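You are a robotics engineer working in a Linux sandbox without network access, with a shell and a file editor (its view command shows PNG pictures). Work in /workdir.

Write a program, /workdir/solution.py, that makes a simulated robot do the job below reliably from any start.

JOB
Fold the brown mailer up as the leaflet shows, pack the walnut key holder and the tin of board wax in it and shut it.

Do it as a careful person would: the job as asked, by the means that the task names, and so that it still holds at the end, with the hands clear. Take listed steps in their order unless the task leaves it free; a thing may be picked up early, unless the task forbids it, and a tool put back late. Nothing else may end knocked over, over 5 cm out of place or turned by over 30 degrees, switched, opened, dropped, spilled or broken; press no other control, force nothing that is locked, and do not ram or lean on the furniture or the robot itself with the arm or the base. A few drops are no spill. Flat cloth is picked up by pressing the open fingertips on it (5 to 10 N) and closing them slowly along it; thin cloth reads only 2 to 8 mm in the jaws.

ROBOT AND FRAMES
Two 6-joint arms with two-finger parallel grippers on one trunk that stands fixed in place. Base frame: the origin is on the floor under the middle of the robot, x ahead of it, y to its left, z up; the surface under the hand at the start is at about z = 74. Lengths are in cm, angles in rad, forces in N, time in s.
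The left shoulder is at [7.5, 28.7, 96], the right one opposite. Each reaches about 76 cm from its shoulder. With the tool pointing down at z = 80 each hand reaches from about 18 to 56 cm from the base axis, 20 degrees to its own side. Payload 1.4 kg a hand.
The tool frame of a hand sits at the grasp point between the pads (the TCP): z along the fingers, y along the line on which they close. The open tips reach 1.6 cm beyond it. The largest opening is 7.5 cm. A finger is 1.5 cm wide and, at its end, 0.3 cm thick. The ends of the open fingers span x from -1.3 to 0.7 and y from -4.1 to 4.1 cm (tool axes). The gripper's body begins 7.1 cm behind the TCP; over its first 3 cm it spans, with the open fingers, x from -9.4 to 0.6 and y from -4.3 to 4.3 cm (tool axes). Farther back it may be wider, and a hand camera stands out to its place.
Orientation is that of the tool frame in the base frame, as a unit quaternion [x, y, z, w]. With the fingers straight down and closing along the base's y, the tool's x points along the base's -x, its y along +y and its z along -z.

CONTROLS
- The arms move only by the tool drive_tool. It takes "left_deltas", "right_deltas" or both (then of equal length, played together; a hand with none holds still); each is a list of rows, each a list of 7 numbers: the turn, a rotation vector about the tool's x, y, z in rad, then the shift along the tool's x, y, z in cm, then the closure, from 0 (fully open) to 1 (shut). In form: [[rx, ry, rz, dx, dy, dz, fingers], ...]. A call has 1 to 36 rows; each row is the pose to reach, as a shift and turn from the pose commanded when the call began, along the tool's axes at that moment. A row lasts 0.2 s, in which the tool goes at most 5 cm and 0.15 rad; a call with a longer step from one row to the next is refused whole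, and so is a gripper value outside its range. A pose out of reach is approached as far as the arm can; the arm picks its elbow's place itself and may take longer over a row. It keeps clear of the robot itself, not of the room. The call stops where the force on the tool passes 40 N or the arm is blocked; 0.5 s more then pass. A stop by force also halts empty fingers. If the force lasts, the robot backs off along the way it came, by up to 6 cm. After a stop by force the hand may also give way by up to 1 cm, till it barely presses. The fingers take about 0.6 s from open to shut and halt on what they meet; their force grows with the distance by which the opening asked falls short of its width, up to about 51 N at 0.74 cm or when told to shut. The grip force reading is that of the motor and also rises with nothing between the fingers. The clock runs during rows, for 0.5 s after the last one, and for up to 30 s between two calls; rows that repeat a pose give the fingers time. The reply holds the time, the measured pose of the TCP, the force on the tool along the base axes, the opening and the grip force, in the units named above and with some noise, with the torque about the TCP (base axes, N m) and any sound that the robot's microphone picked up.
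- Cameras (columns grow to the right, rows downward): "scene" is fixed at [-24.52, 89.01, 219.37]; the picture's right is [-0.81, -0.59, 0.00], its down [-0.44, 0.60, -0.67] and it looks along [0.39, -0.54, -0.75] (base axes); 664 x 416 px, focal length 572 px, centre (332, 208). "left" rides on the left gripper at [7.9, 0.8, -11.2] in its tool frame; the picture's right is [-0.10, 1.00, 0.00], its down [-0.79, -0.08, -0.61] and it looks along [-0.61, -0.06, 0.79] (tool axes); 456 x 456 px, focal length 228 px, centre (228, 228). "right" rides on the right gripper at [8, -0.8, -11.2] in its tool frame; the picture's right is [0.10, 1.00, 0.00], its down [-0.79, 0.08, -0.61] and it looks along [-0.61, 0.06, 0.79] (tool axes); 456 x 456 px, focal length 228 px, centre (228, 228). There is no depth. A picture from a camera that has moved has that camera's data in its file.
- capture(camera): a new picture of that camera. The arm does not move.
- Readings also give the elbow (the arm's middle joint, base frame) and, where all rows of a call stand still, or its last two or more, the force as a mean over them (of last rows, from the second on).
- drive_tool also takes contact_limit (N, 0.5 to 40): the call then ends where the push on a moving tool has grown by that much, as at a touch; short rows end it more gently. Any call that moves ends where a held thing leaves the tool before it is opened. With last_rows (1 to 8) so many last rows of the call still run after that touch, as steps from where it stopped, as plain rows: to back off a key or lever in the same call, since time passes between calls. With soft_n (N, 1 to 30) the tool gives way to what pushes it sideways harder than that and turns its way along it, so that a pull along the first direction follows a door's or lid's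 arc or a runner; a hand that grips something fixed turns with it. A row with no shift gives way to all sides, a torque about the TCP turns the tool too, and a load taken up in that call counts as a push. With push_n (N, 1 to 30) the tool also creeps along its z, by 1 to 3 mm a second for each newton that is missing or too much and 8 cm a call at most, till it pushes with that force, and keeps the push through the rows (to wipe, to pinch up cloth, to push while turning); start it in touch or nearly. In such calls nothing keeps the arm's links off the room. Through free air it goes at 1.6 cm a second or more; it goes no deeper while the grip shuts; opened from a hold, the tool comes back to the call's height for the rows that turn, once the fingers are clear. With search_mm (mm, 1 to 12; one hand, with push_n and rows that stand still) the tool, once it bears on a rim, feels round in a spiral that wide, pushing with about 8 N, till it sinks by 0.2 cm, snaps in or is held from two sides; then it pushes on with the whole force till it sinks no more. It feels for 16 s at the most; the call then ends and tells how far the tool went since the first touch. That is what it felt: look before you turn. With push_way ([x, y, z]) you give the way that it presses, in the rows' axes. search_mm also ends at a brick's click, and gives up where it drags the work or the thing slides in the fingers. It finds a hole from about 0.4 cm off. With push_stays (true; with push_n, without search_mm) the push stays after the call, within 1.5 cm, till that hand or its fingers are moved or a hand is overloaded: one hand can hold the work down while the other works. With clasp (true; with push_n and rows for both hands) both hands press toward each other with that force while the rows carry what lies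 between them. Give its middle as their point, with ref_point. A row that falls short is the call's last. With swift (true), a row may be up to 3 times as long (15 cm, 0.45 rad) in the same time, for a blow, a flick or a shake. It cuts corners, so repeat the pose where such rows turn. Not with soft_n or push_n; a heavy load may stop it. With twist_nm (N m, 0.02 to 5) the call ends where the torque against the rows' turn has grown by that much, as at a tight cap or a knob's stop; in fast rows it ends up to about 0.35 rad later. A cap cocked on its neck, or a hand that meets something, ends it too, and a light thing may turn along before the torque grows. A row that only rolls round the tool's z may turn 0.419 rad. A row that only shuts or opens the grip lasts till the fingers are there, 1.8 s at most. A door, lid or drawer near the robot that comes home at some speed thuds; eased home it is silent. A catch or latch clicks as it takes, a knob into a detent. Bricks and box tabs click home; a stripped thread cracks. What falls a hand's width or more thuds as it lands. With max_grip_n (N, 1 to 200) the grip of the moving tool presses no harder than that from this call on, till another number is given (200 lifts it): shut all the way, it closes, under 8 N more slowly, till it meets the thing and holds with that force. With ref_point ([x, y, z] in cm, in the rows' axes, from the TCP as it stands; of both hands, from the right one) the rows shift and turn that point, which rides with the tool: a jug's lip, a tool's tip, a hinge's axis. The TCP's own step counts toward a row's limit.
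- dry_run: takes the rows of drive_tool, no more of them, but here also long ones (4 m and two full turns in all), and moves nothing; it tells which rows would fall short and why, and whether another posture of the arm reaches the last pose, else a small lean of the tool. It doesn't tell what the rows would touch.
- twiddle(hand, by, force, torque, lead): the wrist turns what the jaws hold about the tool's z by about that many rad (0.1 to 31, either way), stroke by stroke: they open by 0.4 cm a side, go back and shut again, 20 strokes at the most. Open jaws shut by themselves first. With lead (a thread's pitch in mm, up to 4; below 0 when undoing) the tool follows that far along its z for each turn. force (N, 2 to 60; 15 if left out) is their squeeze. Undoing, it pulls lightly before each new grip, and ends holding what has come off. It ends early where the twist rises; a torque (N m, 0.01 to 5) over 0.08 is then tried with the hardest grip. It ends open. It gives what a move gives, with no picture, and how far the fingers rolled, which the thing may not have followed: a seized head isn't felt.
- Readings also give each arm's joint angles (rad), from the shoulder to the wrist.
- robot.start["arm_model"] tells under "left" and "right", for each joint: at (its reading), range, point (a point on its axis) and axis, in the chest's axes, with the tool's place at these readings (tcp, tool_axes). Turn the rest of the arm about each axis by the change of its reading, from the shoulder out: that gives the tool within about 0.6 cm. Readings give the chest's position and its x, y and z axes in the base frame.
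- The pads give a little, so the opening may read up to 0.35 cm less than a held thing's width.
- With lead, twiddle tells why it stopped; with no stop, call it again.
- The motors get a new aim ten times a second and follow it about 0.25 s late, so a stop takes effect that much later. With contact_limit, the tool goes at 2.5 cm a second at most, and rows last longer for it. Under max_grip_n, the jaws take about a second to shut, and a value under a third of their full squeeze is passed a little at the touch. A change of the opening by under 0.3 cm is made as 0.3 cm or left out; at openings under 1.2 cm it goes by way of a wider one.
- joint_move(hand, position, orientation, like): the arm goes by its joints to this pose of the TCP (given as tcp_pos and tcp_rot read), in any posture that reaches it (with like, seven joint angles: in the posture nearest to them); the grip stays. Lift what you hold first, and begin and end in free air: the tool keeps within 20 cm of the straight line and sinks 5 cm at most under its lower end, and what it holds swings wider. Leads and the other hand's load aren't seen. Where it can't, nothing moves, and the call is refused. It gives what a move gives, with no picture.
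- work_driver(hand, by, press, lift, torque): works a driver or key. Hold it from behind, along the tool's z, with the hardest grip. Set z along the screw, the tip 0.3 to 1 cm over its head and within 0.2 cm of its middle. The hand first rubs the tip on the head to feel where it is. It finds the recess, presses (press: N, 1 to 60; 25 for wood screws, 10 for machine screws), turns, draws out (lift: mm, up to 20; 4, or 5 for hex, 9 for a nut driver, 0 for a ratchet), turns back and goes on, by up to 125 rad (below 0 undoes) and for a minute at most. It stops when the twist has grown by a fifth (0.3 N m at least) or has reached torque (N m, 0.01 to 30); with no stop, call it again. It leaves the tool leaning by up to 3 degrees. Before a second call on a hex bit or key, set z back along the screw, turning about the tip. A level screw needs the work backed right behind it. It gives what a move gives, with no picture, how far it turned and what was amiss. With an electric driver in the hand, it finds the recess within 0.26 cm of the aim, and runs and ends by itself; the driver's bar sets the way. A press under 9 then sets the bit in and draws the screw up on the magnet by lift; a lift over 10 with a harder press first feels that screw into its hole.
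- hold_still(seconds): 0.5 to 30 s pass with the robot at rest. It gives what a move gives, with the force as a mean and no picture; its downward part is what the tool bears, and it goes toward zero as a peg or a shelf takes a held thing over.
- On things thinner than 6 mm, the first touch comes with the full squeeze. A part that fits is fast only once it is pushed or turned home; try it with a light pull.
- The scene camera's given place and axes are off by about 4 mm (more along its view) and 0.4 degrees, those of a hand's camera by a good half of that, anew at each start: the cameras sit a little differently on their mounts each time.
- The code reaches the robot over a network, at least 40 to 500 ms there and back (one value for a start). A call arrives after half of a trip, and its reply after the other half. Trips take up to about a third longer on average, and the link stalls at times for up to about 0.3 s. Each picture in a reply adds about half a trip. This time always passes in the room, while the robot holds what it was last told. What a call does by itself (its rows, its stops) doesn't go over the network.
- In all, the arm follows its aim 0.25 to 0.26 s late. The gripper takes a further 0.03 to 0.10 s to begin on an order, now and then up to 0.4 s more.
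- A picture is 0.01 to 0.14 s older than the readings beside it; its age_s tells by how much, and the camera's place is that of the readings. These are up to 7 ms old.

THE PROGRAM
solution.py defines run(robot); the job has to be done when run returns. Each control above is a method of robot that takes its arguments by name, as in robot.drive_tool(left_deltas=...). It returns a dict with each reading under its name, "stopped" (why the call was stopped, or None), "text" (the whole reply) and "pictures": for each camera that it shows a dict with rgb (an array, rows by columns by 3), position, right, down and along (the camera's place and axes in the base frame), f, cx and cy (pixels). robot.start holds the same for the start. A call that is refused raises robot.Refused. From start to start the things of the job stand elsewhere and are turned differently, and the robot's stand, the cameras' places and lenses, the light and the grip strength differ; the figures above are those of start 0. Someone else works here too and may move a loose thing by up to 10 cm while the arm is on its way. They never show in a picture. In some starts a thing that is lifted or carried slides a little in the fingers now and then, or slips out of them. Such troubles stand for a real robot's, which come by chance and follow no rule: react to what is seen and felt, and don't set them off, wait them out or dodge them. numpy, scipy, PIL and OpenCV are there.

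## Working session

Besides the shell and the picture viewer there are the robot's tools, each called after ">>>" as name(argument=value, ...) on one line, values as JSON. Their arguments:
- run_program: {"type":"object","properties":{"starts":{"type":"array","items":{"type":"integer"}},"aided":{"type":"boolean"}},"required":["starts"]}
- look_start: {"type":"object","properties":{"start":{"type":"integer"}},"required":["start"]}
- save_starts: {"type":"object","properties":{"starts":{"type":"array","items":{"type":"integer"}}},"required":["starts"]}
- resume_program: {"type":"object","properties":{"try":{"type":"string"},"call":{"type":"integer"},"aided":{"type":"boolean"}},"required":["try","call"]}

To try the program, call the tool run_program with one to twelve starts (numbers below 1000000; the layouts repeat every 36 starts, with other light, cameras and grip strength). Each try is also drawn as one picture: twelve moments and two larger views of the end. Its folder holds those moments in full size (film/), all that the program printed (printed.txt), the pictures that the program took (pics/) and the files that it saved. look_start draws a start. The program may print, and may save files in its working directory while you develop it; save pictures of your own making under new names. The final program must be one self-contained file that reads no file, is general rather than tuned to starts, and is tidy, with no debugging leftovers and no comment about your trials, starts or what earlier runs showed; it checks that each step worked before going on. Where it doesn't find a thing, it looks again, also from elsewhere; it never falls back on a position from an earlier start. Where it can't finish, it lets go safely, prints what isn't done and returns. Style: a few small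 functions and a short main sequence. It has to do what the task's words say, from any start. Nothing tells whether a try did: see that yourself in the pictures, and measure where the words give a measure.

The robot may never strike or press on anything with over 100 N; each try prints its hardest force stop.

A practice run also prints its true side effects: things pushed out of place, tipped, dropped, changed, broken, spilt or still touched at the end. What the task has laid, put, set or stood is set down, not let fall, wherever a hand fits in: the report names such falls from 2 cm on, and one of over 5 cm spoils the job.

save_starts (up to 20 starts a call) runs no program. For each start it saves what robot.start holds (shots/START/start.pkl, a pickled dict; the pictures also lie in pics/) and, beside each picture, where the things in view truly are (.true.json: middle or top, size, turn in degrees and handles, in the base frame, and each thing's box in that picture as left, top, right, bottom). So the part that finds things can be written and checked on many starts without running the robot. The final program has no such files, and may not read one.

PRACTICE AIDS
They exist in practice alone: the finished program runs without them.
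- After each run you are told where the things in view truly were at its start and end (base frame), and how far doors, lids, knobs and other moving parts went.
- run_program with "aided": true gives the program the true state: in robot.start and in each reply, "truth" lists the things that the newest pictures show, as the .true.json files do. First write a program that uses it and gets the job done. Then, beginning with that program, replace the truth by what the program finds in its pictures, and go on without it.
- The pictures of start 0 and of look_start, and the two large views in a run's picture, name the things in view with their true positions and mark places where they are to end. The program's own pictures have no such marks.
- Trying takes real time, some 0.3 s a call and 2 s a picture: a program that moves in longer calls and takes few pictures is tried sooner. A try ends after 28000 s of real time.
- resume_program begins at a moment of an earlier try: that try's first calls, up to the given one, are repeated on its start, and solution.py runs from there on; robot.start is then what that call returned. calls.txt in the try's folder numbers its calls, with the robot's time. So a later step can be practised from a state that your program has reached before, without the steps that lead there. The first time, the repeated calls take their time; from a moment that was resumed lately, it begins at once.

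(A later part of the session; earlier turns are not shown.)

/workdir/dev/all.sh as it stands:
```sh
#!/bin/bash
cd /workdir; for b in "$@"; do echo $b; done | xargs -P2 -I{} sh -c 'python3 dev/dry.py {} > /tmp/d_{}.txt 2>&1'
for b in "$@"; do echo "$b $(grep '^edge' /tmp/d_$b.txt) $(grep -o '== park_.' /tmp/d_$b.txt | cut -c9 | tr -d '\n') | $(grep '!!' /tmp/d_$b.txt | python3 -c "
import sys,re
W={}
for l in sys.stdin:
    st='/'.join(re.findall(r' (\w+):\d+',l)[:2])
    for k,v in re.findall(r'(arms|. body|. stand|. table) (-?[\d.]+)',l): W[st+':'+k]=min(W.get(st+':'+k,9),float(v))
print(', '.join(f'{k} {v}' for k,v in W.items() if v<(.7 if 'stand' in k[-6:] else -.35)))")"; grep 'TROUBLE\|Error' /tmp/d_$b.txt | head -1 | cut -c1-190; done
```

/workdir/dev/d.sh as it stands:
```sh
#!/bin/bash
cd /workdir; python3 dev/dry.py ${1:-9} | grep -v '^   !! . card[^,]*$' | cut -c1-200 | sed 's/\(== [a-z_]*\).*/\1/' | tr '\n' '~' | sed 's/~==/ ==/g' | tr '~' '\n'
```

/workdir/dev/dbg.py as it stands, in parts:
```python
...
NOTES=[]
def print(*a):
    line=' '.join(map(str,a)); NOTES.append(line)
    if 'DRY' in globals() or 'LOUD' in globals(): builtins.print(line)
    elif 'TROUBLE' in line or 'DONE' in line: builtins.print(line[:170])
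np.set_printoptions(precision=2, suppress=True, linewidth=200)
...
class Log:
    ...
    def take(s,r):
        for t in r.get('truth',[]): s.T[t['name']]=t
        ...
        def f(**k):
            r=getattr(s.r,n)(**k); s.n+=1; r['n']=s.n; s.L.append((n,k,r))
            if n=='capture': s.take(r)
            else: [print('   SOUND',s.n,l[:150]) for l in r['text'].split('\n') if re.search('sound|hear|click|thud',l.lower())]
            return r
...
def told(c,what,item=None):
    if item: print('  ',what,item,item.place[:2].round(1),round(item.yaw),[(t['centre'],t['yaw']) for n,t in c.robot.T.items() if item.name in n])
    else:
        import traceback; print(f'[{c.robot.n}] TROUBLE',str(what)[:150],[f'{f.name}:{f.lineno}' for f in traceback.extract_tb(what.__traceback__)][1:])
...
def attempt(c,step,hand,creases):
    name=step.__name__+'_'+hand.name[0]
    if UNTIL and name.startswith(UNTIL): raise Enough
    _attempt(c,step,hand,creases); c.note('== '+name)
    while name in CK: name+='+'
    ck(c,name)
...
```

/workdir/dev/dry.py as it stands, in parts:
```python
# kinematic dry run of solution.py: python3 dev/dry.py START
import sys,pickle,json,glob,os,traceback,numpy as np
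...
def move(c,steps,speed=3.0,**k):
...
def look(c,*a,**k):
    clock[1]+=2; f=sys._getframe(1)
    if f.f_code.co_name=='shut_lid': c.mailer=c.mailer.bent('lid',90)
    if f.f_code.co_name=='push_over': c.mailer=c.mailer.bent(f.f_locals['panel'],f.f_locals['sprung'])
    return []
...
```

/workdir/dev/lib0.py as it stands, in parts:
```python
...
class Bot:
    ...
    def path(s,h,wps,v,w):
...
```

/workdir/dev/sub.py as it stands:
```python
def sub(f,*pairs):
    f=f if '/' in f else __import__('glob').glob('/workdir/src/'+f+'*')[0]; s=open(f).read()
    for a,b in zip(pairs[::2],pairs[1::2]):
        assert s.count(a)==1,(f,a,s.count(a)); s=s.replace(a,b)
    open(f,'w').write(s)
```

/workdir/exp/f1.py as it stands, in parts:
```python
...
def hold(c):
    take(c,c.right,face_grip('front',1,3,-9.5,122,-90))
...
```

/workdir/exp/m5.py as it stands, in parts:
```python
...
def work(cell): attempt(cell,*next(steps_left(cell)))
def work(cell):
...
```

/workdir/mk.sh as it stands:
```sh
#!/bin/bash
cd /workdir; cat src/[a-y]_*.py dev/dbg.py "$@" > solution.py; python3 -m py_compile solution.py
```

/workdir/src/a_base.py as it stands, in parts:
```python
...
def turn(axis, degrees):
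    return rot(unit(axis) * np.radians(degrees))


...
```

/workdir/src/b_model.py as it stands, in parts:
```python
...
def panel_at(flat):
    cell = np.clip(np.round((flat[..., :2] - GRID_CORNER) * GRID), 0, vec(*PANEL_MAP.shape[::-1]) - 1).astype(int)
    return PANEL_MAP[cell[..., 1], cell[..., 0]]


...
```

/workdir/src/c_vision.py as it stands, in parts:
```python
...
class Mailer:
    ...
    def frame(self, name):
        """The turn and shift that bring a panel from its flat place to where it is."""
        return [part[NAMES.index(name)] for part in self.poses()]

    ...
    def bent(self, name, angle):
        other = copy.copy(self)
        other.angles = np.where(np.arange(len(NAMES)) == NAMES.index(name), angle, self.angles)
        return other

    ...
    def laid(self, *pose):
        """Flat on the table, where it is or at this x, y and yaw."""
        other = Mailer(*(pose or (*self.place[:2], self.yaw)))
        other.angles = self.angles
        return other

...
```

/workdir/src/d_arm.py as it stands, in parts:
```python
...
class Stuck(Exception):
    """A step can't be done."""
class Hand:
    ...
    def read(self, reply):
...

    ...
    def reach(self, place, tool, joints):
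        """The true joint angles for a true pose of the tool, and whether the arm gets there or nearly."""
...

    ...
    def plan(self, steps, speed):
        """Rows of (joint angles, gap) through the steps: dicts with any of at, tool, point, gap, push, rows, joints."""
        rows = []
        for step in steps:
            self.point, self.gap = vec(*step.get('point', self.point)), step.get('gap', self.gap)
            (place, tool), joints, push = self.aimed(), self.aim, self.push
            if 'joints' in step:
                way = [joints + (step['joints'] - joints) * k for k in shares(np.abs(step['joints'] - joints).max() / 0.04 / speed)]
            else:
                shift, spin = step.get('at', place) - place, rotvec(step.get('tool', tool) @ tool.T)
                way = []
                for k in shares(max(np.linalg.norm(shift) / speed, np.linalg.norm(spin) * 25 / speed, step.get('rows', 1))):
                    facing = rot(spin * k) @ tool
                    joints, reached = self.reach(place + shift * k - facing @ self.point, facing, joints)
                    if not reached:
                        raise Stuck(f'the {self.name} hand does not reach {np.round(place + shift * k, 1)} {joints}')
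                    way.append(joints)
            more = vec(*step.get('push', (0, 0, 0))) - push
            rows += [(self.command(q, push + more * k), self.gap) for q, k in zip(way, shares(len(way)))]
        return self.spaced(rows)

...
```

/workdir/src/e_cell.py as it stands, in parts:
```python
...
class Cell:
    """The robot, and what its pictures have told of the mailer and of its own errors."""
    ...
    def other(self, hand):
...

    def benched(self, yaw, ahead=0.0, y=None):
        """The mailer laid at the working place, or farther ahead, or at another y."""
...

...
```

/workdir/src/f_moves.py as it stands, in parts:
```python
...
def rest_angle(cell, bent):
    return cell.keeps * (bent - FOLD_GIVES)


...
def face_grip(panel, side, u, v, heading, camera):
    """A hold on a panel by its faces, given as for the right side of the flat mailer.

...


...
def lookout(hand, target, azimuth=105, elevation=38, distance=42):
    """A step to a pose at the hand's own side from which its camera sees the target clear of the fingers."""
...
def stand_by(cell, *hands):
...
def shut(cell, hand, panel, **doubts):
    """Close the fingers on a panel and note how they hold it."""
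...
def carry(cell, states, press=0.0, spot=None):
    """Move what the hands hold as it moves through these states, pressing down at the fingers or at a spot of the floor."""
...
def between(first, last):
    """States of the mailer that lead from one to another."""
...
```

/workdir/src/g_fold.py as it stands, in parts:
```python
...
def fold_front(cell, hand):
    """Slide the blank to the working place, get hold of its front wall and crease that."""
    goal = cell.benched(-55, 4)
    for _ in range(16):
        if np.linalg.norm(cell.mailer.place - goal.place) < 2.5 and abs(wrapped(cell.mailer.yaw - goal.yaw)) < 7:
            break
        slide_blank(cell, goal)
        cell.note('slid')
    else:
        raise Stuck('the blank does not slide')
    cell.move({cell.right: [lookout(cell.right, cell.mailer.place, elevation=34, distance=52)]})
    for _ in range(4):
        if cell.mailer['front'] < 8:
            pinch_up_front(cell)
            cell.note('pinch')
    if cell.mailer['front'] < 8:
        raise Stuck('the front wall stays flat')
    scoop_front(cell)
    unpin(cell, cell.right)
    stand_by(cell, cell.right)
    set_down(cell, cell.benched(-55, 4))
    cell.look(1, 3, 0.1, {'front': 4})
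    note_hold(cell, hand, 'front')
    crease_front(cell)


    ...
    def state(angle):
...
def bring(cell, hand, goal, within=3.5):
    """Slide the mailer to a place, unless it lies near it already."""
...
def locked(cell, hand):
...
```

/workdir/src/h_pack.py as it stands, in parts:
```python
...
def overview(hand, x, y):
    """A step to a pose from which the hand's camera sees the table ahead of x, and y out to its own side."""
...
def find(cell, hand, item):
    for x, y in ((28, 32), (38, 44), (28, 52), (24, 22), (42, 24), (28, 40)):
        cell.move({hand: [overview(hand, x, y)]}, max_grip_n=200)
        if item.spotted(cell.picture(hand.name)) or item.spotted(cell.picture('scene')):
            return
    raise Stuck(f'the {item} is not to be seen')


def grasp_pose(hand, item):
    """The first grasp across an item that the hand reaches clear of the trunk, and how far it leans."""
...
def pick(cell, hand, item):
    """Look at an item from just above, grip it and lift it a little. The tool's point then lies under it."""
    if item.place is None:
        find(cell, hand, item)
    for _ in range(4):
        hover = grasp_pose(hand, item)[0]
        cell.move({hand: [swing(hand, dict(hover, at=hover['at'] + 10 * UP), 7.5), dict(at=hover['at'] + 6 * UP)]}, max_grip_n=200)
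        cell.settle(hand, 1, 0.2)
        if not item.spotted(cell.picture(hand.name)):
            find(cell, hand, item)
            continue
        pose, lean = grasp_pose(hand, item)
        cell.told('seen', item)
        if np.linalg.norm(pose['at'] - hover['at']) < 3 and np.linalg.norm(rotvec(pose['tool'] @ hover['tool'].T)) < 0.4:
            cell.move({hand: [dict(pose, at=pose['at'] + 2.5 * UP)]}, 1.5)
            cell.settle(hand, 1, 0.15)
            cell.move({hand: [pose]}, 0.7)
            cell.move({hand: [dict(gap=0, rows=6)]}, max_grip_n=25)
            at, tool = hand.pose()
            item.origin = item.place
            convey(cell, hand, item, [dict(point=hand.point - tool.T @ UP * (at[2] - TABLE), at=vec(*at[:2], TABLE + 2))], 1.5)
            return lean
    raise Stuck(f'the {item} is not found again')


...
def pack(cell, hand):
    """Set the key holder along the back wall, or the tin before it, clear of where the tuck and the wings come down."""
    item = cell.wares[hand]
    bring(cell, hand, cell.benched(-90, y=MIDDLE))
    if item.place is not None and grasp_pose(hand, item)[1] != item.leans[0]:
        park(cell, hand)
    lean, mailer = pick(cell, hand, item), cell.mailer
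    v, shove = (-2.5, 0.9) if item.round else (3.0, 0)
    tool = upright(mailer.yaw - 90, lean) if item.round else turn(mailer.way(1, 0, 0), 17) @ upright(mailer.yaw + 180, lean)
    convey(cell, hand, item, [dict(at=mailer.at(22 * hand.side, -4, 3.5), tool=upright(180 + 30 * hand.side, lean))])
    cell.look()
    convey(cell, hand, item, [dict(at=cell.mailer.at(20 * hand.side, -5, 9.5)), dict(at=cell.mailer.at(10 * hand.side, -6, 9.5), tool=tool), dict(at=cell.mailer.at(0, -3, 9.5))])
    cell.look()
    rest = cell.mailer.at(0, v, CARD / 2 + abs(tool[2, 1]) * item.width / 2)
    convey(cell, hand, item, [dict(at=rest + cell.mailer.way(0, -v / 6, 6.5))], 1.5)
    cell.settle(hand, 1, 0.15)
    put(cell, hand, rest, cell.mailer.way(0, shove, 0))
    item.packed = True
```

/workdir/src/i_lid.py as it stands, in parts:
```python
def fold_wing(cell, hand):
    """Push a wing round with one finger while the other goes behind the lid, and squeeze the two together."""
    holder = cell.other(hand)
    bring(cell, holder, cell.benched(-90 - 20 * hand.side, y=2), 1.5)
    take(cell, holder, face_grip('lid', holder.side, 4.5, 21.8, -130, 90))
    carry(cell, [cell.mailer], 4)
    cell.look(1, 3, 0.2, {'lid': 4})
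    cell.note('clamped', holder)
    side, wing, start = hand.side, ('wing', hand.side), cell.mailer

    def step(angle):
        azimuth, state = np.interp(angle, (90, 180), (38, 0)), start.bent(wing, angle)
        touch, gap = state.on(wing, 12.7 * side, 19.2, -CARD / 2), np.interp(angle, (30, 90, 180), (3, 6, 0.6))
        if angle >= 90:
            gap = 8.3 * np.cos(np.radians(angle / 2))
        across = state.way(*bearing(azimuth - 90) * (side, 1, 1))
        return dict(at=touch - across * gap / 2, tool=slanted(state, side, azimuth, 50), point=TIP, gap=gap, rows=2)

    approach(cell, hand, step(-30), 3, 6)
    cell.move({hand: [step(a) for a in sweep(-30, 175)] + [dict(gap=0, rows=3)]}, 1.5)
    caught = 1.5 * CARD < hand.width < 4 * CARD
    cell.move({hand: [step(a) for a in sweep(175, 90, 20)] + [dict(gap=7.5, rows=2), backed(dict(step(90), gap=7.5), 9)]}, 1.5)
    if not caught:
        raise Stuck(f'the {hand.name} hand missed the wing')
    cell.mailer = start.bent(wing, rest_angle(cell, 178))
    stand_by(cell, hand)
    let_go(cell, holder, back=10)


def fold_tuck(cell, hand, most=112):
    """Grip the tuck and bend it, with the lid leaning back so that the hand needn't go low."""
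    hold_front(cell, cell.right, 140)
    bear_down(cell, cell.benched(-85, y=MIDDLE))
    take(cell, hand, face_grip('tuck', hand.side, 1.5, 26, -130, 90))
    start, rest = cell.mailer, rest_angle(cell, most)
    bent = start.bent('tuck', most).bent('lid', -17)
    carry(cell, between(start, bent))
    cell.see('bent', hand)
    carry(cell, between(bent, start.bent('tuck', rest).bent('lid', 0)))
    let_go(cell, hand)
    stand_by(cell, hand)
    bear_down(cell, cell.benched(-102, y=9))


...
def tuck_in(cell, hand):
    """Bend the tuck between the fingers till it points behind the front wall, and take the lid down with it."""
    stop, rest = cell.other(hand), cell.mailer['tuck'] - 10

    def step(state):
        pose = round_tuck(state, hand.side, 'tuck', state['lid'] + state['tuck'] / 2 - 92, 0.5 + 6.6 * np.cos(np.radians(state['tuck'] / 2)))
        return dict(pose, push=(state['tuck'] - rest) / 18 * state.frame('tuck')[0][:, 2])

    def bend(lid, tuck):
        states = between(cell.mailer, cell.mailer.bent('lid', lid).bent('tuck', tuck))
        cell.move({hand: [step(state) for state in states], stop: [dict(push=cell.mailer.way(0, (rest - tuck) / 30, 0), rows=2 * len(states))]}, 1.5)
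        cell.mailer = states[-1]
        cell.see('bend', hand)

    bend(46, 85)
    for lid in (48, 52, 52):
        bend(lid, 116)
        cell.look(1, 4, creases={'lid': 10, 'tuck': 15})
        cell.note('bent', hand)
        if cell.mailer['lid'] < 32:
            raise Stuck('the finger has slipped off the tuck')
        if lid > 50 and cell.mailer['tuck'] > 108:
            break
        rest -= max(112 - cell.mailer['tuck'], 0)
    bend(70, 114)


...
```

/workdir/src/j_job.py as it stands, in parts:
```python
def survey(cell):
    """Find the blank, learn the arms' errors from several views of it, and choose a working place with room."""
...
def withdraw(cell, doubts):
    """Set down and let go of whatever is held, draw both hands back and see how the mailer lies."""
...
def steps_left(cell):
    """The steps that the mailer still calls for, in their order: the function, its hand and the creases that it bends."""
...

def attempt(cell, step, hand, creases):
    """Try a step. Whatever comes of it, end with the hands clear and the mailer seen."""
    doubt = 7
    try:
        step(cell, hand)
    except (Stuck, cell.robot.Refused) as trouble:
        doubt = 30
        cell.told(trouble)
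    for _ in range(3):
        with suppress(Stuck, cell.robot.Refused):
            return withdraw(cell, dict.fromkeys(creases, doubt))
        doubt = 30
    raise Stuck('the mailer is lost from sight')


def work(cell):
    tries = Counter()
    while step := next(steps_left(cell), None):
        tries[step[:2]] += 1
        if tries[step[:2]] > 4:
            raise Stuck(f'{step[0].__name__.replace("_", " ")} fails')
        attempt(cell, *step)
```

```bash
cd /workdir && cat > /tmp/e.py <<'E'
exec(open('dev/sub.py').read())
sub('i_', "bring(cell, holder, cell.benched(-90 - 20 * hand.side, y=2), 1.5)",
 "bring(cell, holder, cell.mailer.laid(min(cell.bench[0], 41 + cell.mailer['lid'] / 4), 2, -90 - 20 * hand.side), 1.5)",
 "    stop, rest = cell.other(hand), cell.mailer['tuck'] - 10\n\n    def step(state):", "    stop, rest = cell.other(hand), cell.mailer['tuck'] - 10\n\n    def step(state, stiffness):",
 "push=(state['tuck'] - rest) / 18 * state.frame('tuck')[0][:, 2])", "push=stiffness * (state['tuck'] - rest) * state.frame('tuck')[0][:, 2])",
 "def bend(lid, tuck):", "def bend(lid, tuck, stiffness):",
 "[step(state) for state in states], stop", "[step(state, stiffness) for state in states], stop",
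 "    bend(46, 85)\n    for lid in (48, 52, 52):\n        bend(lid, 116)\n", "    stiffness = 0.055  # N per degree\n    bend(46, 85, stiffness)\n    for lid in (48, 52, 52):\n        bend(lid, 116, stiffness)\n",
 "        rest -= max(112 - cell.mailer['tuck'], 0)\n    bend(70, 114)\n", "        stiffness += max(108 - cell.mailer['tuck'], 0) / 1000\n    bend(70, 114, 0.7 * stiffness)\n")
sub('h_', "    for x, y in ((28, 32), (38, 44), (28, 52), (24, 22), (42, 24), (28, 40)):\n        cell.move({hand: [overview(hand, x, y)]}, max_grip_n=200)\n",
 "    \"\"\"Look for an item on the table at the hand's side and, once that stands, in the mailer.\"\"\"\n    steps = [overview(hand, x, y) for x, y in ((28, 32), (38, 44), (28, 52), (24, 22), (42, 24), (28, 40))]\n    if locked(cell, hand):\n        steps.insert(2, lookout(hand, cell.mailer.place, 110, 70, 35))\n    for step in steps:\n        cell.move({hand: [step]}, max_grip_n=200)\n",
 "    if item.place is not None and grasp_pose(hand, item)[1] != item.leans[0]:\n",
 "    if item.place is None:\n        find(cell, hand, item)\n    item.packed = panel_at((item.place - cell.mailer.place) @ cell.mailer.axes) == 0\n    if item.packed:\n        return\n    if grasp_pose(hand, item)[1] != item.leans[0]:\n",
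 "    if item.place is None:\n        find(cell, hand, item)\n    for _ in range(4):\n", "    for _ in range(4):\n")
s=open('dev/dry.py').read()
s=s.replace("    if f.f_code.co_name=='shut_lid'","    if f.f_code.co_name=='pack' and os.environ.get('LID'): c.mailer=c.mailer.bent('lid',float(os.environ['LID']))\n    if f.f_code.co_name=='shut_lid'")
open('dev/dry.py','w').write(s)
E
python3 /tmp/e.py && ./mk.sh exp/g1.py && (LID=-14 dev/d.sh 13 | tail -22) ; python3 - <<'E'
import sys; sys.path.insert(0,'/workdir')
E
grep -n "def laid" -A8 src/c_vision.py
```

```text
== survey
edge 17 bench [40.  8.] == park_l
   !! arms -0.1  fold_front:1117 unpin:1049 == fold_front_l == fold_back_l
   !! arms 0.2  stand_front:1180 push_over:984
   !! arms 0.2  stand_front:1180 push_over:986 == stand_front_r == turn_ears_in_l == turn_ears_in_r
   !! l table 0.5 , l card 0.7 fing:Li fold_side:1353 raise_side:1257
   !! l table 0.1 , l card -1.6 palm:Li fold_side:1361 squeeze_side:1311
   !! l body -0.2 , l table 0.1 , l card -0.7 fing:Lfe fold_side:1361 squeeze_side:1315 let_go:918
   !! l body -0.2  fold_side:1366 seat_side:1327 == fold_side_l == fold_side_r == pack_l == pack_r
[0] TROUBLE the left hand does not reach [50.1  6.3 97. ] ['fold_wing:1489', 'take:899', 'fork:892', 'swing:859'] == fold_wing_r
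[0] TROUBLE the left hand does not reach [50.1  6.3 97. ] ['fold_wing:1489', 'take:899', 'fork:892', 'swing:859'] == fold_wing_r
[0] TROUBLE the left hand does not reach [50.1  6.3 97. ] ['fold_wing:1489', 'take:899', 'fork:892', 'swing:859'] == fold_wing_r
[0] TROUBLE the left hand does not reach [50.1  6.3 97. ] ['fold_wing:1489', 'take:899', 'fork:892', 'swing:859'] == fold_wing_r
[0] TROUBLE fold wing fails ['work:1711']
dry time 489 s, 146 pictures
104:    def laid(self, *pose):
105-        """Flat on the table, where it is or at this x, y and yaw."""
106-        other = Mailer(*(pose or (*self.place[:2], self.yaw)))
107-        other.angles = self.angles
108-        return other
109-
110-    def shift(self, step):
111-        self.place, self.axes = self.place + step[:3], rot(step[3:6]) @ self.axes
112-        self.angles = self.angles + np.degrees(np.r_[0, step[6:]])
```

```bash
cd /workdir && cat > /tmp/e.py <<'E'
exec(open('dev/sub.py').read())
sub('i_', "min(cell.bench[0], 41 + cell.mailer['lid'] / 4)", "min(cell.bench[0], 40.5 + cell.mailer['lid'] / 6)",
 "    take(cell, holder, face_grip('lid', holder.side, 4.5, 21.8, -130, 90))\n", "    take(cell, holder, from_above(cell, face_grip('lid', holder.side, 4.5, 21.8, -130, 90)))\n",
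 "take(cell, hand, face_grip('tuck', hand.side, 1.5, 26, -130, 90))", "take(cell, hand, from_above(cell, face_grip('tuck', hand.side, 1.5, 26, -130, 90)))",
 "def fold_wing(cell, hand):", "def from_above(cell, hold):\n    \"\"\"A hold on the open lid, made steeper where that leans back out of the arm's reach.\"\"\"\n    return *hold[:2], turn((1, 0, 0), max(-0.7 * cell.mailer['lid'] - 2, 0)) @ hold[2]\n\n\ndef fold_wing(cell, hand):")
E
python3 /tmp/e.py && ./mk.sh exp/g1.py && (LID=-16 dev/d.sh 13 | tail -n +9 | tail -12;  LID=-16 dev/d.sh 5 | tail -12)
```

```text
   !! l joint 0.6  fold_wing:1494 take:899 fork:892
   !! l joint 0.6 , l card -0.3 fing:tuck fold_wing:1494 take:899 fork:894
   !! l joint 0.6 , l card -0.7 fing:tuck fold_wing:1494 take:900 shut:876
   !! l joint 0.6  fold_wing:1495 carry:911
   !! r joint 0.6  fold_wing:1508 approach:955
   !! r joint 0.6 , r card -1.2 fing:tuck fold_wing:1511
   !! l joint 0.6 , l card -0.8 fing:tuck fold_wing:1516 let_go:918 == fold_wing_r == fold_wing_l
   !! l joint 0.6  fold_tuck:1523 take:899 fork:892
   !! l joint 0.6  fold_tuck:1526 carry:911
   !! l joint 0.6  fold_tuck:1528 carry:911 == fold_tuck_l == shut_lid_l
DONE
dry time 653 s, 186 pictures
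   !! l joint 0.6  fold_wing:1494 take:899 fork:892
   !! l joint 0.6 , l card -0.3 fing:tuck fold_wing:1494 take:899 fork:894
   !! l joint 0.6 , l card -0.7 fing:tuck fold_wing:1494 take:900 shut:876
   !! l joint 0.6  fold_wing:1495 carry:911
   !! r joint 0.6  fold_wing:1508 approach:955
   !! r joint 0.6 , r card -1.2 fing:tuck fold_wing:1511
   !! l joint 0.6 , l card -0.8 fing:tuck fold_wing:1516 let_go:918 == fold_wing_r == fold_wing_l
   !! l joint 0.6  fold_tuck:1523 take:899 fork:892
   !! l joint 0.6  fold_tuck:1526 carry:911
   !! l joint 0.6  fold_tuck:1528 carry:911 == fold_tuck_l == shut_lid_l
DONE
dry time 685 s, 190 pictures
```

```bash
cd /workdir && cat > /tmp/e.py <<'E'
exec(open('dev/sub.py').read())
sub('i_', "    carry(cell, [cell.mailer], 4)\n    cell.look(1, 3, 0.2, {'lid': 4})\n", "    lean = cell.mailer['lid']\n    carry(cell, between(cell.mailer, cell.mailer.bent('lid', max(lean, 0))), 4)\n    cell.look(1, 3, 0.2, {'lid': 5})\n",
 "    cell.mailer = start.bent(wing, rest_angle(cell, 178))\n    stand_by(cell, hand)\n", "    cell.mailer = start.bent(wing, rest_angle(cell, 178))\n    stand_by(cell, hand)\n    carry(cell, [cell.mailer.bent('lid', lean)])\n")
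E
python3 /tmp/e.py && cat > src/z_run.py <<'E'


def run(robot):
    cell = Cell(robot)
    try:
        survey(cell)
        work(cell)
        print('The mailer is folded, packed and shut.')
    except (Stuck, robot.Refused) as trouble:
        with suppress(Stuck, robot.Refused):
            withdraw(cell, {})
        print(f'Not done, as {trouble}. Left to do:', ', '.join(title(*step[:2]) for step in steps_left(cell)))
E
cat > /tmp/e.py <<'E'
exec(open('dev/sub.py').read())
sub('j_', "def attempt(cell, step, hand, creases):", "def title(step, hand):\n    return f'{step.__name__.replace(\"_\", \" \")} ({hand.name} hand)'\n\n\ndef attempt(cell, step, hand, creases):",
 "raise Stuck(f'{step[0].__name__.replace(\"_\", \" \")} fails')", "raise Stuck(f'{title(*step[:2])} fails')",
 "        cell.told(trouble)\n", "        cell.told(trouble)\n        print(f'{title(step, hand)}: {trouble}')\n")
sub('d_', " {np.round(place + shift * k, 1)} {joints}')", " {np.round(place + shift * k, 1)}')")
s=open('dev/dbg.py').read()
s=s.replace("line=' '.join(map(str,a)); NOTES.append(line)","line=' '.join(map(str,a))\n    if ' hand): ' in line and 'TROUBLE' not in line: return\n    NOTES.append(line)")
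open('dev/dbg.py','w').write(s)
E
python3 /tmp/e.py
cat > fin.sh <<'E'
#!/bin/bash
# the clean build
cd /workdir; cat src/[a-z]_*.py | grep -v '^ *cell\.\(note\|see\|told\)(' | sed 's/ = self.verdict = / = /' > ${1:-solution.py}; python3 -m py_compile ${1:-solution.py}
E
chmod +x fin.sh; ./fin.sh /tmp/fin.py && wc -l /tmp/fin.py; ./mk.sh exp/g1.py && (LID=-16 dev/d.sh 13 | tail -n +9 | grep -v joint | tail -12); dev/all.sh 1 2 5 6 10 21 26 33
```

```text
1710 /tmp/fin.py
   !! l body -0.2  fold_side:1366 seat_side:1327 == fold_side_l == fold_side_r == pack_l == pack_r
DONE
dry time 656 s, 186 pictures
1 edge 27 bench [40.  8.] lr | 
2 edge 17 bench [40. 18.] l | 
5 edge 17 bench [40. 16.] lr | 
6 edge 17 bench [40. 18.] r | 
10 edge 32 bench [42.5  8. ] l | 
21 edge 27 bench [40.  8.] l | 
26 edge 27 bench [40.  8.] r | 
33 edge 17 bench [40. 16.] l | 
```

>>> run_program(starts=[33,13,26,10,2,6], aided=true)

```text
start 33: the program ran to its end; ended at 936 s after 463 calls; force stops 0; side effects: none; picture: runs/106_start33/film.png
truly, at the start (base frame, cm): brown mailer middle [36.1, 10.6, 74.1], turned -107.0 degrees; walnut key holder middle [45.8, 49.0, 74.9], turned 167.0 degrees; brown mailer inside top [36.5, 10.5, 74.3], turned -107.0 degrees; tin of board wax middle [23.8, -29.0, 74.9], turned 170.0 degrees; brown mailer right wall top middle [31.2, -5.2, 74.1], turned to 0.0 degrees (shut 90.0, open 0.0); brown mailer right inner wall middle [30.2, -8.4, 74.1], turned to 0.0 degrees (shut 90.0, open 0.0); brown mailer right outer wall middle [32.3, -1.8, 74.1], turned to -0.0 degrees (shut 90.0, open 0.0); brown mailer right back ear middle [41.1, -3.6, 74.1], turned to 0.0 degrees (shut 90.0, open 0.0); brown mailer right front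 ear middle [24.0, 1.6, 74.1], turned to -0.0 degrees (shut 90.0, open 0.0); brown mailer right lid wing middle [50.1, -5.2, 74.1], turned to 0.0 degrees (shut 90.0, open 0.0); brown mailer back wall middle [44.7, 7.9, 74.1], turned to -0.0 degrees (shut 90.0, open 0.0); brown mailer front wall middle [27.4, 13.2, 74.1], turned to 0.0 degrees (shut 90.0, open 0.0); brown mailer lid middle [53.2, 5.3, 74.1], turned to -0.0 degrees (shut 90.0, open 0.0); brown mailer tuck flap middle [61.4, 2.8, 74.1], turned to -0.0 degrees (shut 90.0, open 0.0); brown mailer left back ear middle [48.1, 19.6, 74.1], turned to 0.0 degrees (shut 90.0, open 0.0); brown mailer left outer wall middle [39.9, 23.0, 74.1], turned to -0.0 degrees (shut 90.0, open 0.0)
truly, at the end (base frame, cm): brown mailer right wall top middle [37.1, -0.8, 80.4], turned to 93.5 degrees (shut 90.0, open 0.0); brown mailer left wall top middle [41.0, 17.9, 80.5], turned to 82.9 degrees (shut 90.0, open 0.0); brown mailer right outer wall middle [37.1, -1.1, 77.3], turned to 89.6 degrees (shut 90.0, open 0.0); brown mailer right lid wing middle [37.4, 0.3, 77.9], turned to 95.8 degrees (shut 90.0, open 0.0); brown mailer right inner wall middle [37.2, -0.4, 77.3], turned to 85.8 degrees (shut 90.0, open 0.0); brown mailer left outer wall middle [41.1, 18.2, 77.3], turned to 89.6 degrees (shut 90.0, open 0.0); brown mailer left lid wing middle [40.8, 16.6, 77.9], turned to 101.7 degrees (shut 90.0, open 0.0); brown mailer left inner wall middle [40.9, 17.5, 77.4], turned to 96.4 degrees (shut 90.0, open 0.0); brown mailer lid middle [39.1, 8.5, 80.2], turned to 91.3 degrees (shut 90.0, open 0.0); brown mailer front wall middle [33.3, 9.8, 77.3], turned to 89.2 degrees (shut 90.0, open 0.0); brown mailer back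 wall middle [44.8, 7.4, 77.3], turned to 91.0 degrees (shut 90.0, open 0.0); mailer leaflet middle [65.9, -31.5, 87.3], turned -102.0 degrees
truly, parts that move: brown mailer right wall top turns from 90 (shut) to 0 (open) degrees: 0 at the start, 0 to 98.2 on the way, 93.5 at the end; brown mailer right inner wall turns from 90 (shut) to 0 (open) degrees: 0 at the start, 0 to 111 on the way, 85.8 at the end; brown mailer right outer wall turns from 90 (shut) to 0 (open) degrees: -0 at the start, -0.1 to 90 on the way, 89.6 at the end; brown mailer right back ear turns from 90 (shut) to 0 (open) degrees: 0 at the start, -27.5 to 154.8 on the way, 89.5 at the end; brown mailer right front ear turns from 90 (shut) to 0 (open) degrees: -0 at the start, -74 to 146.2 on the way, 89.5 at the end; brown mailer right lid wing turns from 90 (shut) to 0 (open) degrees: 0 at the start, 0 to 172 on the way, 95.8 at the end; brown mailer back wall turns from 90 (shut) to 0 (open) degrees: -0 at the start, -0.3 to 147.9 on the way, 91 at the end; brown mailer front wall turns from 90 (shut) to 0 (open) degrees: 0 at the start, 0 to 160 on the way, 89.2 at the end
[231] TROUBLE left hand out of reach, approached as far as the arm can: row 12 (row 12: the arm would meet the robot's body; short by 1.1 cm and 0.0 rad) ['fold_side:1361
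DONE

start 13: the program ran to its end; ended at 932 s after 464 calls; force stops 1, the hardest at 40 N; side effects: none; picture: runs/106_start13/film.png
truly, at the start (base frame, cm): brown mailer middle [30.8, -7.2, 74.1], turned -114.0 degrees; walnut key holder middle [30.7, 25.4, 74.9], turned 128.0 degrees; brown mailer inside top [31.2, -7.4, 74.3], turned -114.0 degrees; tin of board wax middle [27.4, -44.7, 74.9], turned 119.0 degrees; brown mailer left front ear middle [27.6, 7.5, 74.1], turned to -0.0 degrees (shut 90.0, open 0.0); brown mailer front wall middle [22.6, -3.6, 74.1], turned to 0.0 degrees (shut 90.0, open 0.0); brown mailer left outer wall middle [36.1, 4.7, 74.1], turned to -0.0 degrees (shut 90.0, open 0.0); brown mailer left wall top middle [37.5, 7.9, 74.1], turned to 0.0 degrees (shut 90.0, open 0.0); brown mailer left inner wall middle [38.9, 11.0, 74.1], turned to 0.0 degrees (shut 90.0, open 0.0); brown mailer left back ear middle [43.9, 0.3, 74.1], turned to 0.0 degrees (shut 90.0, open 0.0); brown mailer right back ear middle [34.1, -21.9, 74.1], turned to 0.0 degrees (shut 90.0, open 0.0); brown mailer back wall middle [39.1, -10.9, 74.1], turned to -0.0 degrees (shut 90.0, open 0.0); brown mailer right outer wall middle [25.6, -19.1, 74.1], turned to -0.0 degrees (shut 90.0, open 0.0); brown mailer right wall top middle [24.2, -22.3, 74.1], turned to 0.0 degrees (shut 90.0, open 0.0); brown mailer right inner wall middle [22.8, -25.4, 74.1], turned to 0.0 degrees (shut 90.0, open 0.0); brown mailer right front ear middle [17.8, -14.7, 74.1], turned to -0.0 degrees (shut 90.0, open 0.0)
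truly, at the end (base frame, cm): brown mailer right wall top middle [35.9, -0.2, 80.4], turned to 92.6 degrees (shut 90.0, open 0.0); brown mailer left wall top middle [41.0, 18.1, 80.5], turned to 83.1 degrees (shut 90.0, open 0.0); brown mailer right outer wall middle [35.8, -0.5, 77.3], turned to 89.6 degrees (shut 90.0, open 0.0); brown mailer right lid wing middle [36.3, 1.0, 77.9], turned to 101.6 degrees (shut 90.0, open 0.0); brown mailer right inner wall middle [36.0, 0.1, 77.3], turned to 86.8 degrees (shut 90.0, open 0.0); brown mailer left lid wing middle [40.8, 17.1, 77.9], turned to 95.2 degrees (shut 90.0, open 0.0); brown mailer left outer wall middle [41.1, 18.4, 77.3], turned to 89.6 degrees (shut 90.0, open 0.0); brown mailer left inner wall middle [40.9, 17.8, 77.4], turned to 96.2 degrees (shut 90.0, open 0.0); brown mailer lid middle [38.4, 8.9, 80.2], turned to 91.2 degrees (shut 90.0, open 0.0); brown mailer front wall middle [32.7, 10.5, 77.3], turned to 89.2 degrees (shut 90.0, open 0.0); brown mailer back wall middle [44.0, 7.4, 77.3], turned to 91.1 degrees (shut 90.0, open 0.0)
truly, parts that move: brown mailer left front ear turns from 90 (shut) to 0 (open) degrees: -0 at the start, -73.5 to 157.3 on the way, 89.5 at the end; brown mailer front wall turns from 90 (shut) to 0 (open) degrees: 0 at the start, 0 to 159.9 on the way, 89.2 at the end; brown mailer left outer wall turns from 90 (shut) to 0 (open) degrees: -0 at the start, -0 to 90.3 on the way, 89.6 at the end; brown mailer left wall top turns from 90 (shut) to 0 (open) degrees: 0 at the start, 0 to 98.1 on the way, 83.1 at the end; brown mailer left inner wall turns from 90 (shut) to 0 (open) degrees: 0 at the start, 0 to 108.7 on the way, 96.2 at the end; brown mailer left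 back ear turns from 90 (shut) to 0 (open) degrees: 0 at the start, -24.2 to 145 on the way, 89.5 at the end; brown mailer right back ear turns from 90 (shut) to 0 (open) degrees: 0 at the start, -27.8 to 151.9 on the way, 89.5 at the end; brown mailer back wall turns from 90 (shut) to 0 (open) degrees: -0 at the start, -0.3 to 148 on the way, 91.1 at the end
[37] TROUBLE the mailer has moved ['fold_front:1105', 'slide_blank:1018', '_loglook:1791', 'look:820']
[59] TROUBLE stopped in row 14 (left hand): the force on the tool passed its limit at 40 N (the readings are from after the stop); the commanded pose is now the me ['fold
[248] TROUBLE left hand out of reach, approached as far as the arm can: row 11 (row 11: the arm would meet the robot's body; short by 0.6 cm and 0.0 rad) ['fold_side:1361
DONE

start 26: the program ran to its end; ended at 1042 s after 556 calls; force stops 0; side effects: none; picture: runs/106_start26/film.png
truly, at the start (base frame, cm): brown mailer middle [46.7, 15.5, 74.1], turned -121.0 degrees; walnut key holder middle [58.9, 50.6, 74.9], turned -27.0 degrees; brown mailer inside top [47.1, 15.3, 74.3], turned -121.0 degrees; tin of board wax middle [54.7, -20.1, 74.9], turned 97.0 degrees; brown mailer left front ear middle [45.3, 30.5, 74.1], turned to -0.0 degrees (shut 90.0, open 0.0); brown mailer right inner wall middle [36.5, -1.6, 74.1], turned to 0.0 degrees (shut 90.0, open 0.0)
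truly, at the end (base frame, cm): brown mailer middle [39.9, 8.5, 74.1], turned -90.0 degrees; walnut key holder middle [58.9, 50.6, 74.9], turned -27.0 degrees; brown mailer inside top [40.3, 8.5, 74.3], turned -90.0 degrees; tin of board wax middle [35.4, -34.0, 74.9], turned 137.0 degrees; brown mailer left lid wing middle [45.6, 19.5, 86.3], turned to -1.2 degrees (shut 90.0, open 0.0); brown mailer right lid wing middle [45.5, -2.5, 86.3], turned to 0.8 degrees (shut 90.0, open 0.0); brown mailer left wall top middle [40.0, 18.0, 80.5], turned to 89.1 degrees (shut 90.0, open 0.0); brown mailer tuck flap middle [45.4, 8.5, 94.7], turned to 0.2 degrees (shut 90.0, open 0.0); brown mailer left outer wall middle [40.0, 18.4, 77.3], turned to 89.6 degrees (shut 90.0, open 0.0); brown mailer right front ear middle [36.7, -0.7, 77.1], turned to 96.4 degrees (shut 90.0, open 0.0); brown mailer left inner wall middle [40.0, 17.6, 77.4], turned to 90.2 degrees (shut 90.0, open 0.0); brown mailer right wall top middle [39.9, -7.5, 74.8], turned to 113.6 degrees (shut 90.0, open 0.0); brown mailer lid middle [45.6, 8.5, 86.2], turned to 0.1 degrees (shut 90.0, open 0.0); brown mailer right back ear middle [43.2, -0.7, 77.1], turned to 96.4 degrees (shut 90.0, open 0.0); brown mailer right inner wall middle [39.9, -4.2, 74.8], turned to 68.3 degrees (shut 90.0, open 0.0); brown mailer right outer wall middle [39.9, -4.5, 74.3], turned to 2.6 degrees (shut 90.0, open 0.0)
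truly, parts that move: brown mailer left front ear turns from 90 (shut) to 0 (open) degrees: -0 at the start, -70.1 to 151.2 on the way, 89.5 at the end; brown mailer right inner wall turns from 90 (shut) to 0 (open) degrees: 0 at the start, -0.2 to 81.8 on the way, 68.3 at the end; brown mailer front wall turns from 90 (shut) to 0 (open) degrees: 0 at the start, 0 to 160 on the way, 91.2 at the end; brown mailer left outer wall turns from 90 (shut) to 0 (open) degrees: -0 at the start, -0.1 to 90.5 on the way, 89.6 at the end; brown mailer right outer wall turns from 90 (shut) to 0 (open) degrees: -0 at the start, -2 to 14.9 on the way, 2.6 at the end; brown mailer left wall top turns from 90 (shut) to 0 (open) degrees: 0 at the start, 0 to 98.4 on the way, 89.1 at the end; brown mailer right wall top turns from 90 (shut) to 0 (open) degrees: 0 at the start, -0.1 to 157.4 on the way, 113.6 at the end; brown mailer left inner wall turns from 90 (shut) to 0 (open) degrees: 0 at the start, 0 to 112.1 on the way, 90.2 at the end
[286] TROUBLE left hand out of reach, approached as far as the arm can: row 11 (row 11: the arm would meet the robot's body; short by 0.4 cm and 0.017 rad) ['fold_side:13
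[316] TROUBLE stopped in row 6 (left hand): the arm was blocked; the commanded pose is now the measured one ['fold_side:1361', 'squeeze_side:1311', 'move:654']
[421] TROUBLE the side wall has sprung back ['fold_side:1361', 'squeeze_side:1320']
[462] TROUBLE the side wall has sprung back ['fold_side:1361', 'squeeze_side:1320']
[504] TROUBLE the side wall has sprung back ['fold_side:1361', 'squeeze_side:1320']
[546] TROUBLE the side wall has sprung back ['fold_side:1361', 'squeeze_side:1320']
[553] TROUBLE fold side (right hand) fails ['work:1723']

start 10: the program ran to its end; ended at 1044 s after 491 calls; force stops 0; side effects: none; picture: runs/106_start10/film.png
truly, at the start (base frame, cm): brown mailer middle [47.2, -4.5, 74.1], turned 47.0 degrees; walnut key holder middle [47.4, 33.0, 74.9], turned -123.0 degrees; brown mailer inside top [47.0, -4.3, 74.3], turned 47.0 degrees; tin of board wax middle [46.5, -28.8, 74.9], turned -32.0 degrees; brown mailer tuck flap middle [28.0, 13.7, 74.1], turned to -0.0 degrees (shut 90.0, open 0.0); brown mailer lid middle [34.2, 7.8, 74.1], turned to -0.0 degrees (shut 90.0, open 0.0); brown mailer right lid wing middle [41.7, 15.9, 74.1], turned to 0.0 degrees (shut 90.0, open 0.0); brown mailer left lid wing middle [26.6, -0.2, 74.1], turned to -0.0 degrees (shut 90.0, open 0.0); brown mailer back wall middle [40.7, 1.7, 74.1], turned to -0.0 degrees (shut 90.0, open 0.0); brown mailer right back ear middle [49.1, 10.4, 74.1], turned to 0.0 degrees (shut 90.0, open 0.0); brown mailer left back ear middle [32.4, -7.2, 74.1], turned to 0.0 degrees (shut 90.0, open 0.0); brown mailer right outer wall middle [56.2, 4.9, 74.1], turned to -0.0 degrees (shut 90.0, open 0.0); brown mailer left outer wall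 middle [38.3, -14.0, 74.1], turned to -0.0 degrees (shut 90.0, open 0.0); brown mailer right wall top middle [58.6, 7.5, 74.1], turned to 0.0 degrees (shut 90.0, open 0.0); brown mailer left wall top middle [35.9, -16.5, 74.1], turned to 0.0 degrees (shut 90.0, open 0.0); brown mailer right inner wall middle [60.9, 9.9, 74.1], turned to 0.0 degrees (shut 90.0, open 0.0)
truly, at the end (base frame, cm): brown mailer right wall top middle [39.4, -0.6, 80.4], turned to 93.4 degrees (shut 90.0, open 0.0); brown mailer left wall top middle [44.2, 17.8, 80.4], turned to 92.4 degrees (shut 90.0, open 0.0); brown mailer right outer wall middle [39.3, -0.9, 77.3], turned to 89.6 degrees (shut 90.0, open 0.0); brown mailer right lid wing middle [39.7, 0.4, 77.9], turned to 95.8 degrees (shut 90.0, open 0.0); brown mailer right inner wall middle [39.5, -0.2, 77.3], turned to 85.9 degrees (shut 90.0, open 0.0); brown mailer left lid wing middle [44.0, 16.8, 77.9], turned to 95.1 degrees (shut 90.0, open 0.0); brown mailer left outer wall middle [44.3, 18.1, 77.3], turned to 89.6 degrees (shut 90.0, open 0.0); brown mailer left inner wall middle [44.1, 17.4, 77.3], turned to 87.0 degrees (shut 90.0, open 0.0); brown mailer lid middle [41.8, 8.6, 80.2], turned to 91.4 degrees (shut 90.0, open 0.0); brown mailer front wall middle [36.0, 10.1, 77.3], turned to 89.4 degrees (shut 90.0, open 0.0); brown mailer back wall middle [47.4, 7.1, 77.3], turned to 90.9 degrees (shut 90.0, open 0.0)
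truly, parts that move: brown mailer tuck flap turns from 90 (shut) to 0 (open) degrees: -0 at the start, -0.2 to 126.9 on the way, 88.2 at the end; brown mailer lid turns from 90 (shut) to 0 (open) degrees: -0 at the start, -7.8 to 91.4 on the way, 91.4 at the end; brown mailer right lid wing turns from 90 (shut) to 0 (open) degrees: 0 at the start, 0 to 172 on the way, 95.8 at the end; brown mailer left lid wing turns from 90 (shut) to 0 (open) degrees: -0 at the start, -12.3 to 172 on the way, 95.1 at the end; brown mailer back wall turns from 90 (shut) to 0 (open) degrees: -0 at the start, -0.3 to 147.5 on the way, 90.9 at the end; brown mailer right back ear turns from 90 (shut) to 0 (open) degrees: 0 at the start, -26.2 to 148.8 on the way, 89.5 at the end; brown mailer left back ear turns from 90 (shut) to 0 (open) degrees: 0 at the start, -24.7 to 148.6 on the way, 89.5 at the end; brown mailer right outer wall turns from 90 (shut) to 0 (open) degrees: -0 at the start, -0.3 to 90 on the way, 89.6 at the end
DONE

start 2: the program ran to its end; ended at 950 s after 421 calls; force stops 0; side effects: none; picture: runs/106_start2/film.png
truly, at the start (base frame, cm): brown mailer middle [41.0, 0.6, 74.1], turned -40.0 degrees; walnut key holder middle [28.5, 39.8, 74.9], turned -21.0 degrees; brown mailer inside top [41.2, 0.9, 74.3], turned -40.0 degrees; tin of board wax middle [39.4, -27.8, 74.9], turned -61.0 degrees; brown mailer front wall middle [35.2, -6.3, 74.1], turned to 0.0 degrees (shut 90.0, open 0.0); brown mailer left wall top middle [28.3, 11.2, 74.1], turned to 0.0 degrees (shut 90.0, open 0.0); brown mailer left outer wall middle [31.0, 9.0, 74.1], turned to -0.0 degrees (shut 90.0, open 0.0); brown mailer left inner wall middle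 [25.7, 13.4, 74.1], turned to 0.0 degrees (shut 90.0, open 0.0); brown mailer left back ear middle [37.4, 15.3, 74.1], turned to 0.0 degrees (shut 90.0, open 0.0); brown mailer left front ear middle [26.0, 1.6, 74.1], turned to -0.0 degrees (shut 90.0, open 0.0); brown mailer right front ear middle [44.6, -14.0, 74.1], turned to -0.0 degrees (shut 90.0, open 0.0); brown mailer left lid wing middle [44.1, 21.5, 74.1], turned to 0.0 degrees (shut 90.0, open 0.0); brown mailer back wall middle [46.8, 7.6, 74.1], turned to -0.0 degrees (shut 90.0, open 0.0); brown mailer right outer wall middle [51.0, -7.7, 74.1], turned to -0.0 degrees (shut 90.0, open 0.0); brown mailer right wall top middle [53.6, -9.9, 74.1], turned to 0.0 degrees (shut 90.0, open 0.0); brown mailer lid middle [52.5, 14.4, 74.1], turned to -0.0 degrees (shut 90.0, open 0.0)
truly, at the end (base frame, cm): brown mailer middle [39.2, 8.3, 74.1], turned -93.0 degrees; walnut key holder middle [28.5, 39.8, 74.9], turned -21.0 degrees; brown mailer inside top [39.6, 8.3, 74.3], turned -93.0 degrees; tin of board wax middle [39.4, -27.8, 74.9], turned -61.0 degrees; brown mailer right lid wing middle [44.3, -3.0, 86.3], turned to 0.3 degrees (shut 90.0, open 0.0); brown mailer left lid wing middle [45.7, 19.0, 86.3], turned to -1.2 degrees (shut 90.0, open 0.0); brown mailer left wall top middle [39.8, 17.8, 80.5], turned to 76.7 degrees (shut 90.0, open 0.0); brown mailer right inner wall middle [38.3, -6.8, 77.8], turned to 13.4 degrees (shut 90.0, open 0.0); brown mailer tuck flap middle [44.9, 8.0, 94.7], turned to 0.1 degrees (shut 90.0, open 0.0); brown mailer right front ear middle [35.3, -1.6, 77.1], turned to 75.3 degrees (shut 90.0, open 0.0); brown mailer left outer wall middle [39.8, 18.2, 77.3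], turned to 89.7 degrees (shut 90.0, open 0.0); brown mailer left inner wall middle [39.7, 17.5, 77.5], turned to 102.5 degrees (shut 90.0, open 0.0); brown mailer right back ear middle [41.9, -2.1, 77.1], turned to 73.7 degrees (shut 90.0, open 0.0); brown mailer right wall top middle [38.2, -7.7, 74.5], turned to 93.1 degrees (shut 90.0, open 0.0); brown mailer lid middle [45.0, 8.0, 86.2], turned to -0.1 degrees (shut 90.0, open 0.0); brown mailer right outer wall middle [38.4, -4.6, 74.2], turned to 0.1 degrees (shut 90.0, open 0.0)
truly, parts that move: brown mailer front wall turns from 90 (shut) to 0 (open) degrees: 0 at the start, 0 to 160.6 on the way, 91.2 at the end; brown mailer left wall top turns from 90 (shut) to 0 (open) degrees: 0 at the start, 0 to 90.6 on the way, 76.7 at the end; brown mailer left outer wall turns from 90 (shut) to 0 (open) degrees: -0 at the start, -0 to 90.4 on the way, 89.7 at the end; brown mailer left inner wall turns from 90 (shut) to 0 (open) degrees: 0 at the start, 0 to 111.5 on the way, 102.5 at the end; brown mailer left back ear turns from 90 (shut) to 0 (open) degrees: 0 at the start, -24.1 to 153.9 on the way, 89.5 at the end; brown mailer left front ear turns from 90 (shut) to 0 (open) degrees: -0 at the start, -76.2 to 144.3 on the way, 89.5 at the end; brown mailer right front ear turns from 90 (shut) to 0 (open) degrees: -0 at the start, -76.2 to 142 on the way, 75.3 at the end; brown mailer left lid wing turns from 90 (shut) to 0 (open) degrees: 0 at the start, -11.2 to 13.4 on the way, -1.2 at the end
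[243] TROUBLE left hand out of reach, approached as far as the arm can: row 9 (row 9: the arm would meet the robot's body; short by 0.4 cm and 0.0 rad) ['fold_side:1361',
[293] TROUBLE the tabs do not click home ['fold_side:1366', 'seat_side:1333']
[329] TROUBLE the side wall has sprung back ['fold_side:1361', 'squeeze_side:1320']
[367] TROUBLE stopped in row 6 (right hand): the arm was blocked; the commanded pose is now the measured one ['fold_side:1361', 'squeeze_side:1311', 'move:654']
[411] TROUBLE the side wall has sprung back ['fold_side:1361', 'squeeze_side:1320']
[418] TROUBLE fold side (right hand) fails ['work:1723']

start 6: the program ran to its end; ended at 965 s after 499 calls; force stops 0; side effects: none; picture: runs/106_start6/film.png
truly, at the start (base frame, cm): brown mailer middle [34.1, 23.3, 74.1], turned -55.0 degrees; walnut key holder middle [36.2, 57.5, 74.9], turned -48.0 degrees; brown mailer inside top [34.4, 23.5, 74.3], turned -55.0 degrees; tin of board wax middle [34.4, -6.8, 74.9], turned 121.0 degrees; brown mailer right front ear middle [33.8, 8.3, 74.1], turned to -0.0 degrees (shut 90.0, open 0.0); brown mailer front wall middle [26.7, 18.1, 74.1], turned to 0.0 degrees (shut 90.0, open 0.0); brown mailer right outer wall middle [41.6, 12.7, 74.1], turned to -0.0 degrees (shut 90.0, open 0.0); brown mailer right wall top middle [43.6, 9.8, 74.1], turned to 0.0 degrees (shut 90.0, open 0.0); brown mailer right inner wall middle [45.6, 7.0, 74.1], turned to 0.0 degrees (shut 90.0, open 0.0); brown mailer left inner wall middle [22.6, 39.6, 74.1], turned to 0.0 degrees (shut 90.0, open 0.0); brown mailer left wall top middle [24.6, 36.8, 74.1], turned to 0.0 degrees (shut 90.0, open 0.0); brown mailer left front ear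 middle [19.8, 28.1, 74.1], turned to -0.0 degrees (shut 90.0, open 0.0); brown mailer left outer wall middle [26.6, 33.9, 74.1], turned to -0.0 degrees (shut 90.0, open 0.0); brown mailer right back ear middle [48.4, 18.6, 74.1], turned to 0.0 degrees (shut 90.0, open 0.0); brown mailer left back ear middle [34.4, 38.4, 74.1], turned to 0.0 degrees (shut 90.0, open 0.0); brown mailer back wall middle [41.5, 28.5, 74.1], turned to -0.0 degrees (shut 90.0, open 0.0)
truly, at the end (base frame, cm): brown mailer right wall top middle [36.8, -0.8, 80.4], turned to 93.0 degrees (shut 90.0, open 0.0); brown mailer left wall top middle [41.3, 17.7, 80.4], turned to 90.9 degrees (shut 90.0, open 0.0); brown mailer right outer wall middle [36.7, -1.1, 77.3], turned to 89.6 degrees (shut 90.0, open 0.0); brown mailer right lid wing middle [37.1, 0.5, 77.9], turned to 101.6 degrees (shut 90.0, open 0.0); brown mailer right inner wall middle [36.9, -0.4, 77.3], turned to 86.3 degrees (shut 90.0, open 0.0); brown mailer left outer wall middle [41.4, 18.1, 77.3], turned to 89.6 degrees (shut 90.0, open 0.0); brown mailer left lid wing middle [41.0, 16.5, 77.9], turned to 101.5 degrees (shut 90.0, open 0.0); brown mailer left inner wall middle [41.2, 17.4, 77.3], turned to 88.5 degrees (shut 90.0, open 0.0); brown mailer lid middle [39.1, 8.5, 80.2], turned to 91.1 degrees (shut 90.0, open 0.0); brown mailer front wall middle [33.3, 9.9, 77.3], turned to 89.2 degrees (shut 90.0, open 0.0); brown mailer back wall middle [44.7, 7.1, 77.3], turned to 91.2 degrees (shut 90.0, open 0.0); mailer leaflet middle [69.7, -15.8, 87.3], turned -97.0 degrees
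truly, parts that move: brown mailer right front ear turns from 90 (shut) to 0 (open) degrees: -0 at the start, -76.4 to 157.9 on the way, 89.5 at the end; brown mailer front wall turns from 90 (shut) to 0 (open) degrees: 0 at the start, 0 to 160.7 on the way, 89.2 at the end; brown mailer right outer wall turns from 90 (shut) to 0 (open) degrees: -0 at the start, -2.1 to 90 on the way, 89.6 at the end; brown mailer right wall top turns from 90 (shut) to 0 (open) degrees: 0 at the start, -0.3 to 98.3 on the way, 93 at the end; brown mailer right inner wall turns from 90 (shut) to 0 (open) degrees: 0 at the start, -0.1 to 111.8 on the way, 86.3 at the end; brown mailer left inner wall turns from 90 (shut) to 0 (open) degrees: 0 at the start, 0 to 109.4 on the way, 88.5 at the end; brown mailer left wall top turns from 90 (shut) to 0 (open) degrees: 0 at the start, 0 to 97.2 on the way, 90.9 at the end; brown mailer left front ear turns from 90 (shut) to 0 (open) degrees: -0 at the start, -76.4 to 157.3 on the way, 89.5 at the end
[285] TROUBLE the side wall has sprung back ['fold_side:1361', 'squeeze_side:1320']
DONE
```

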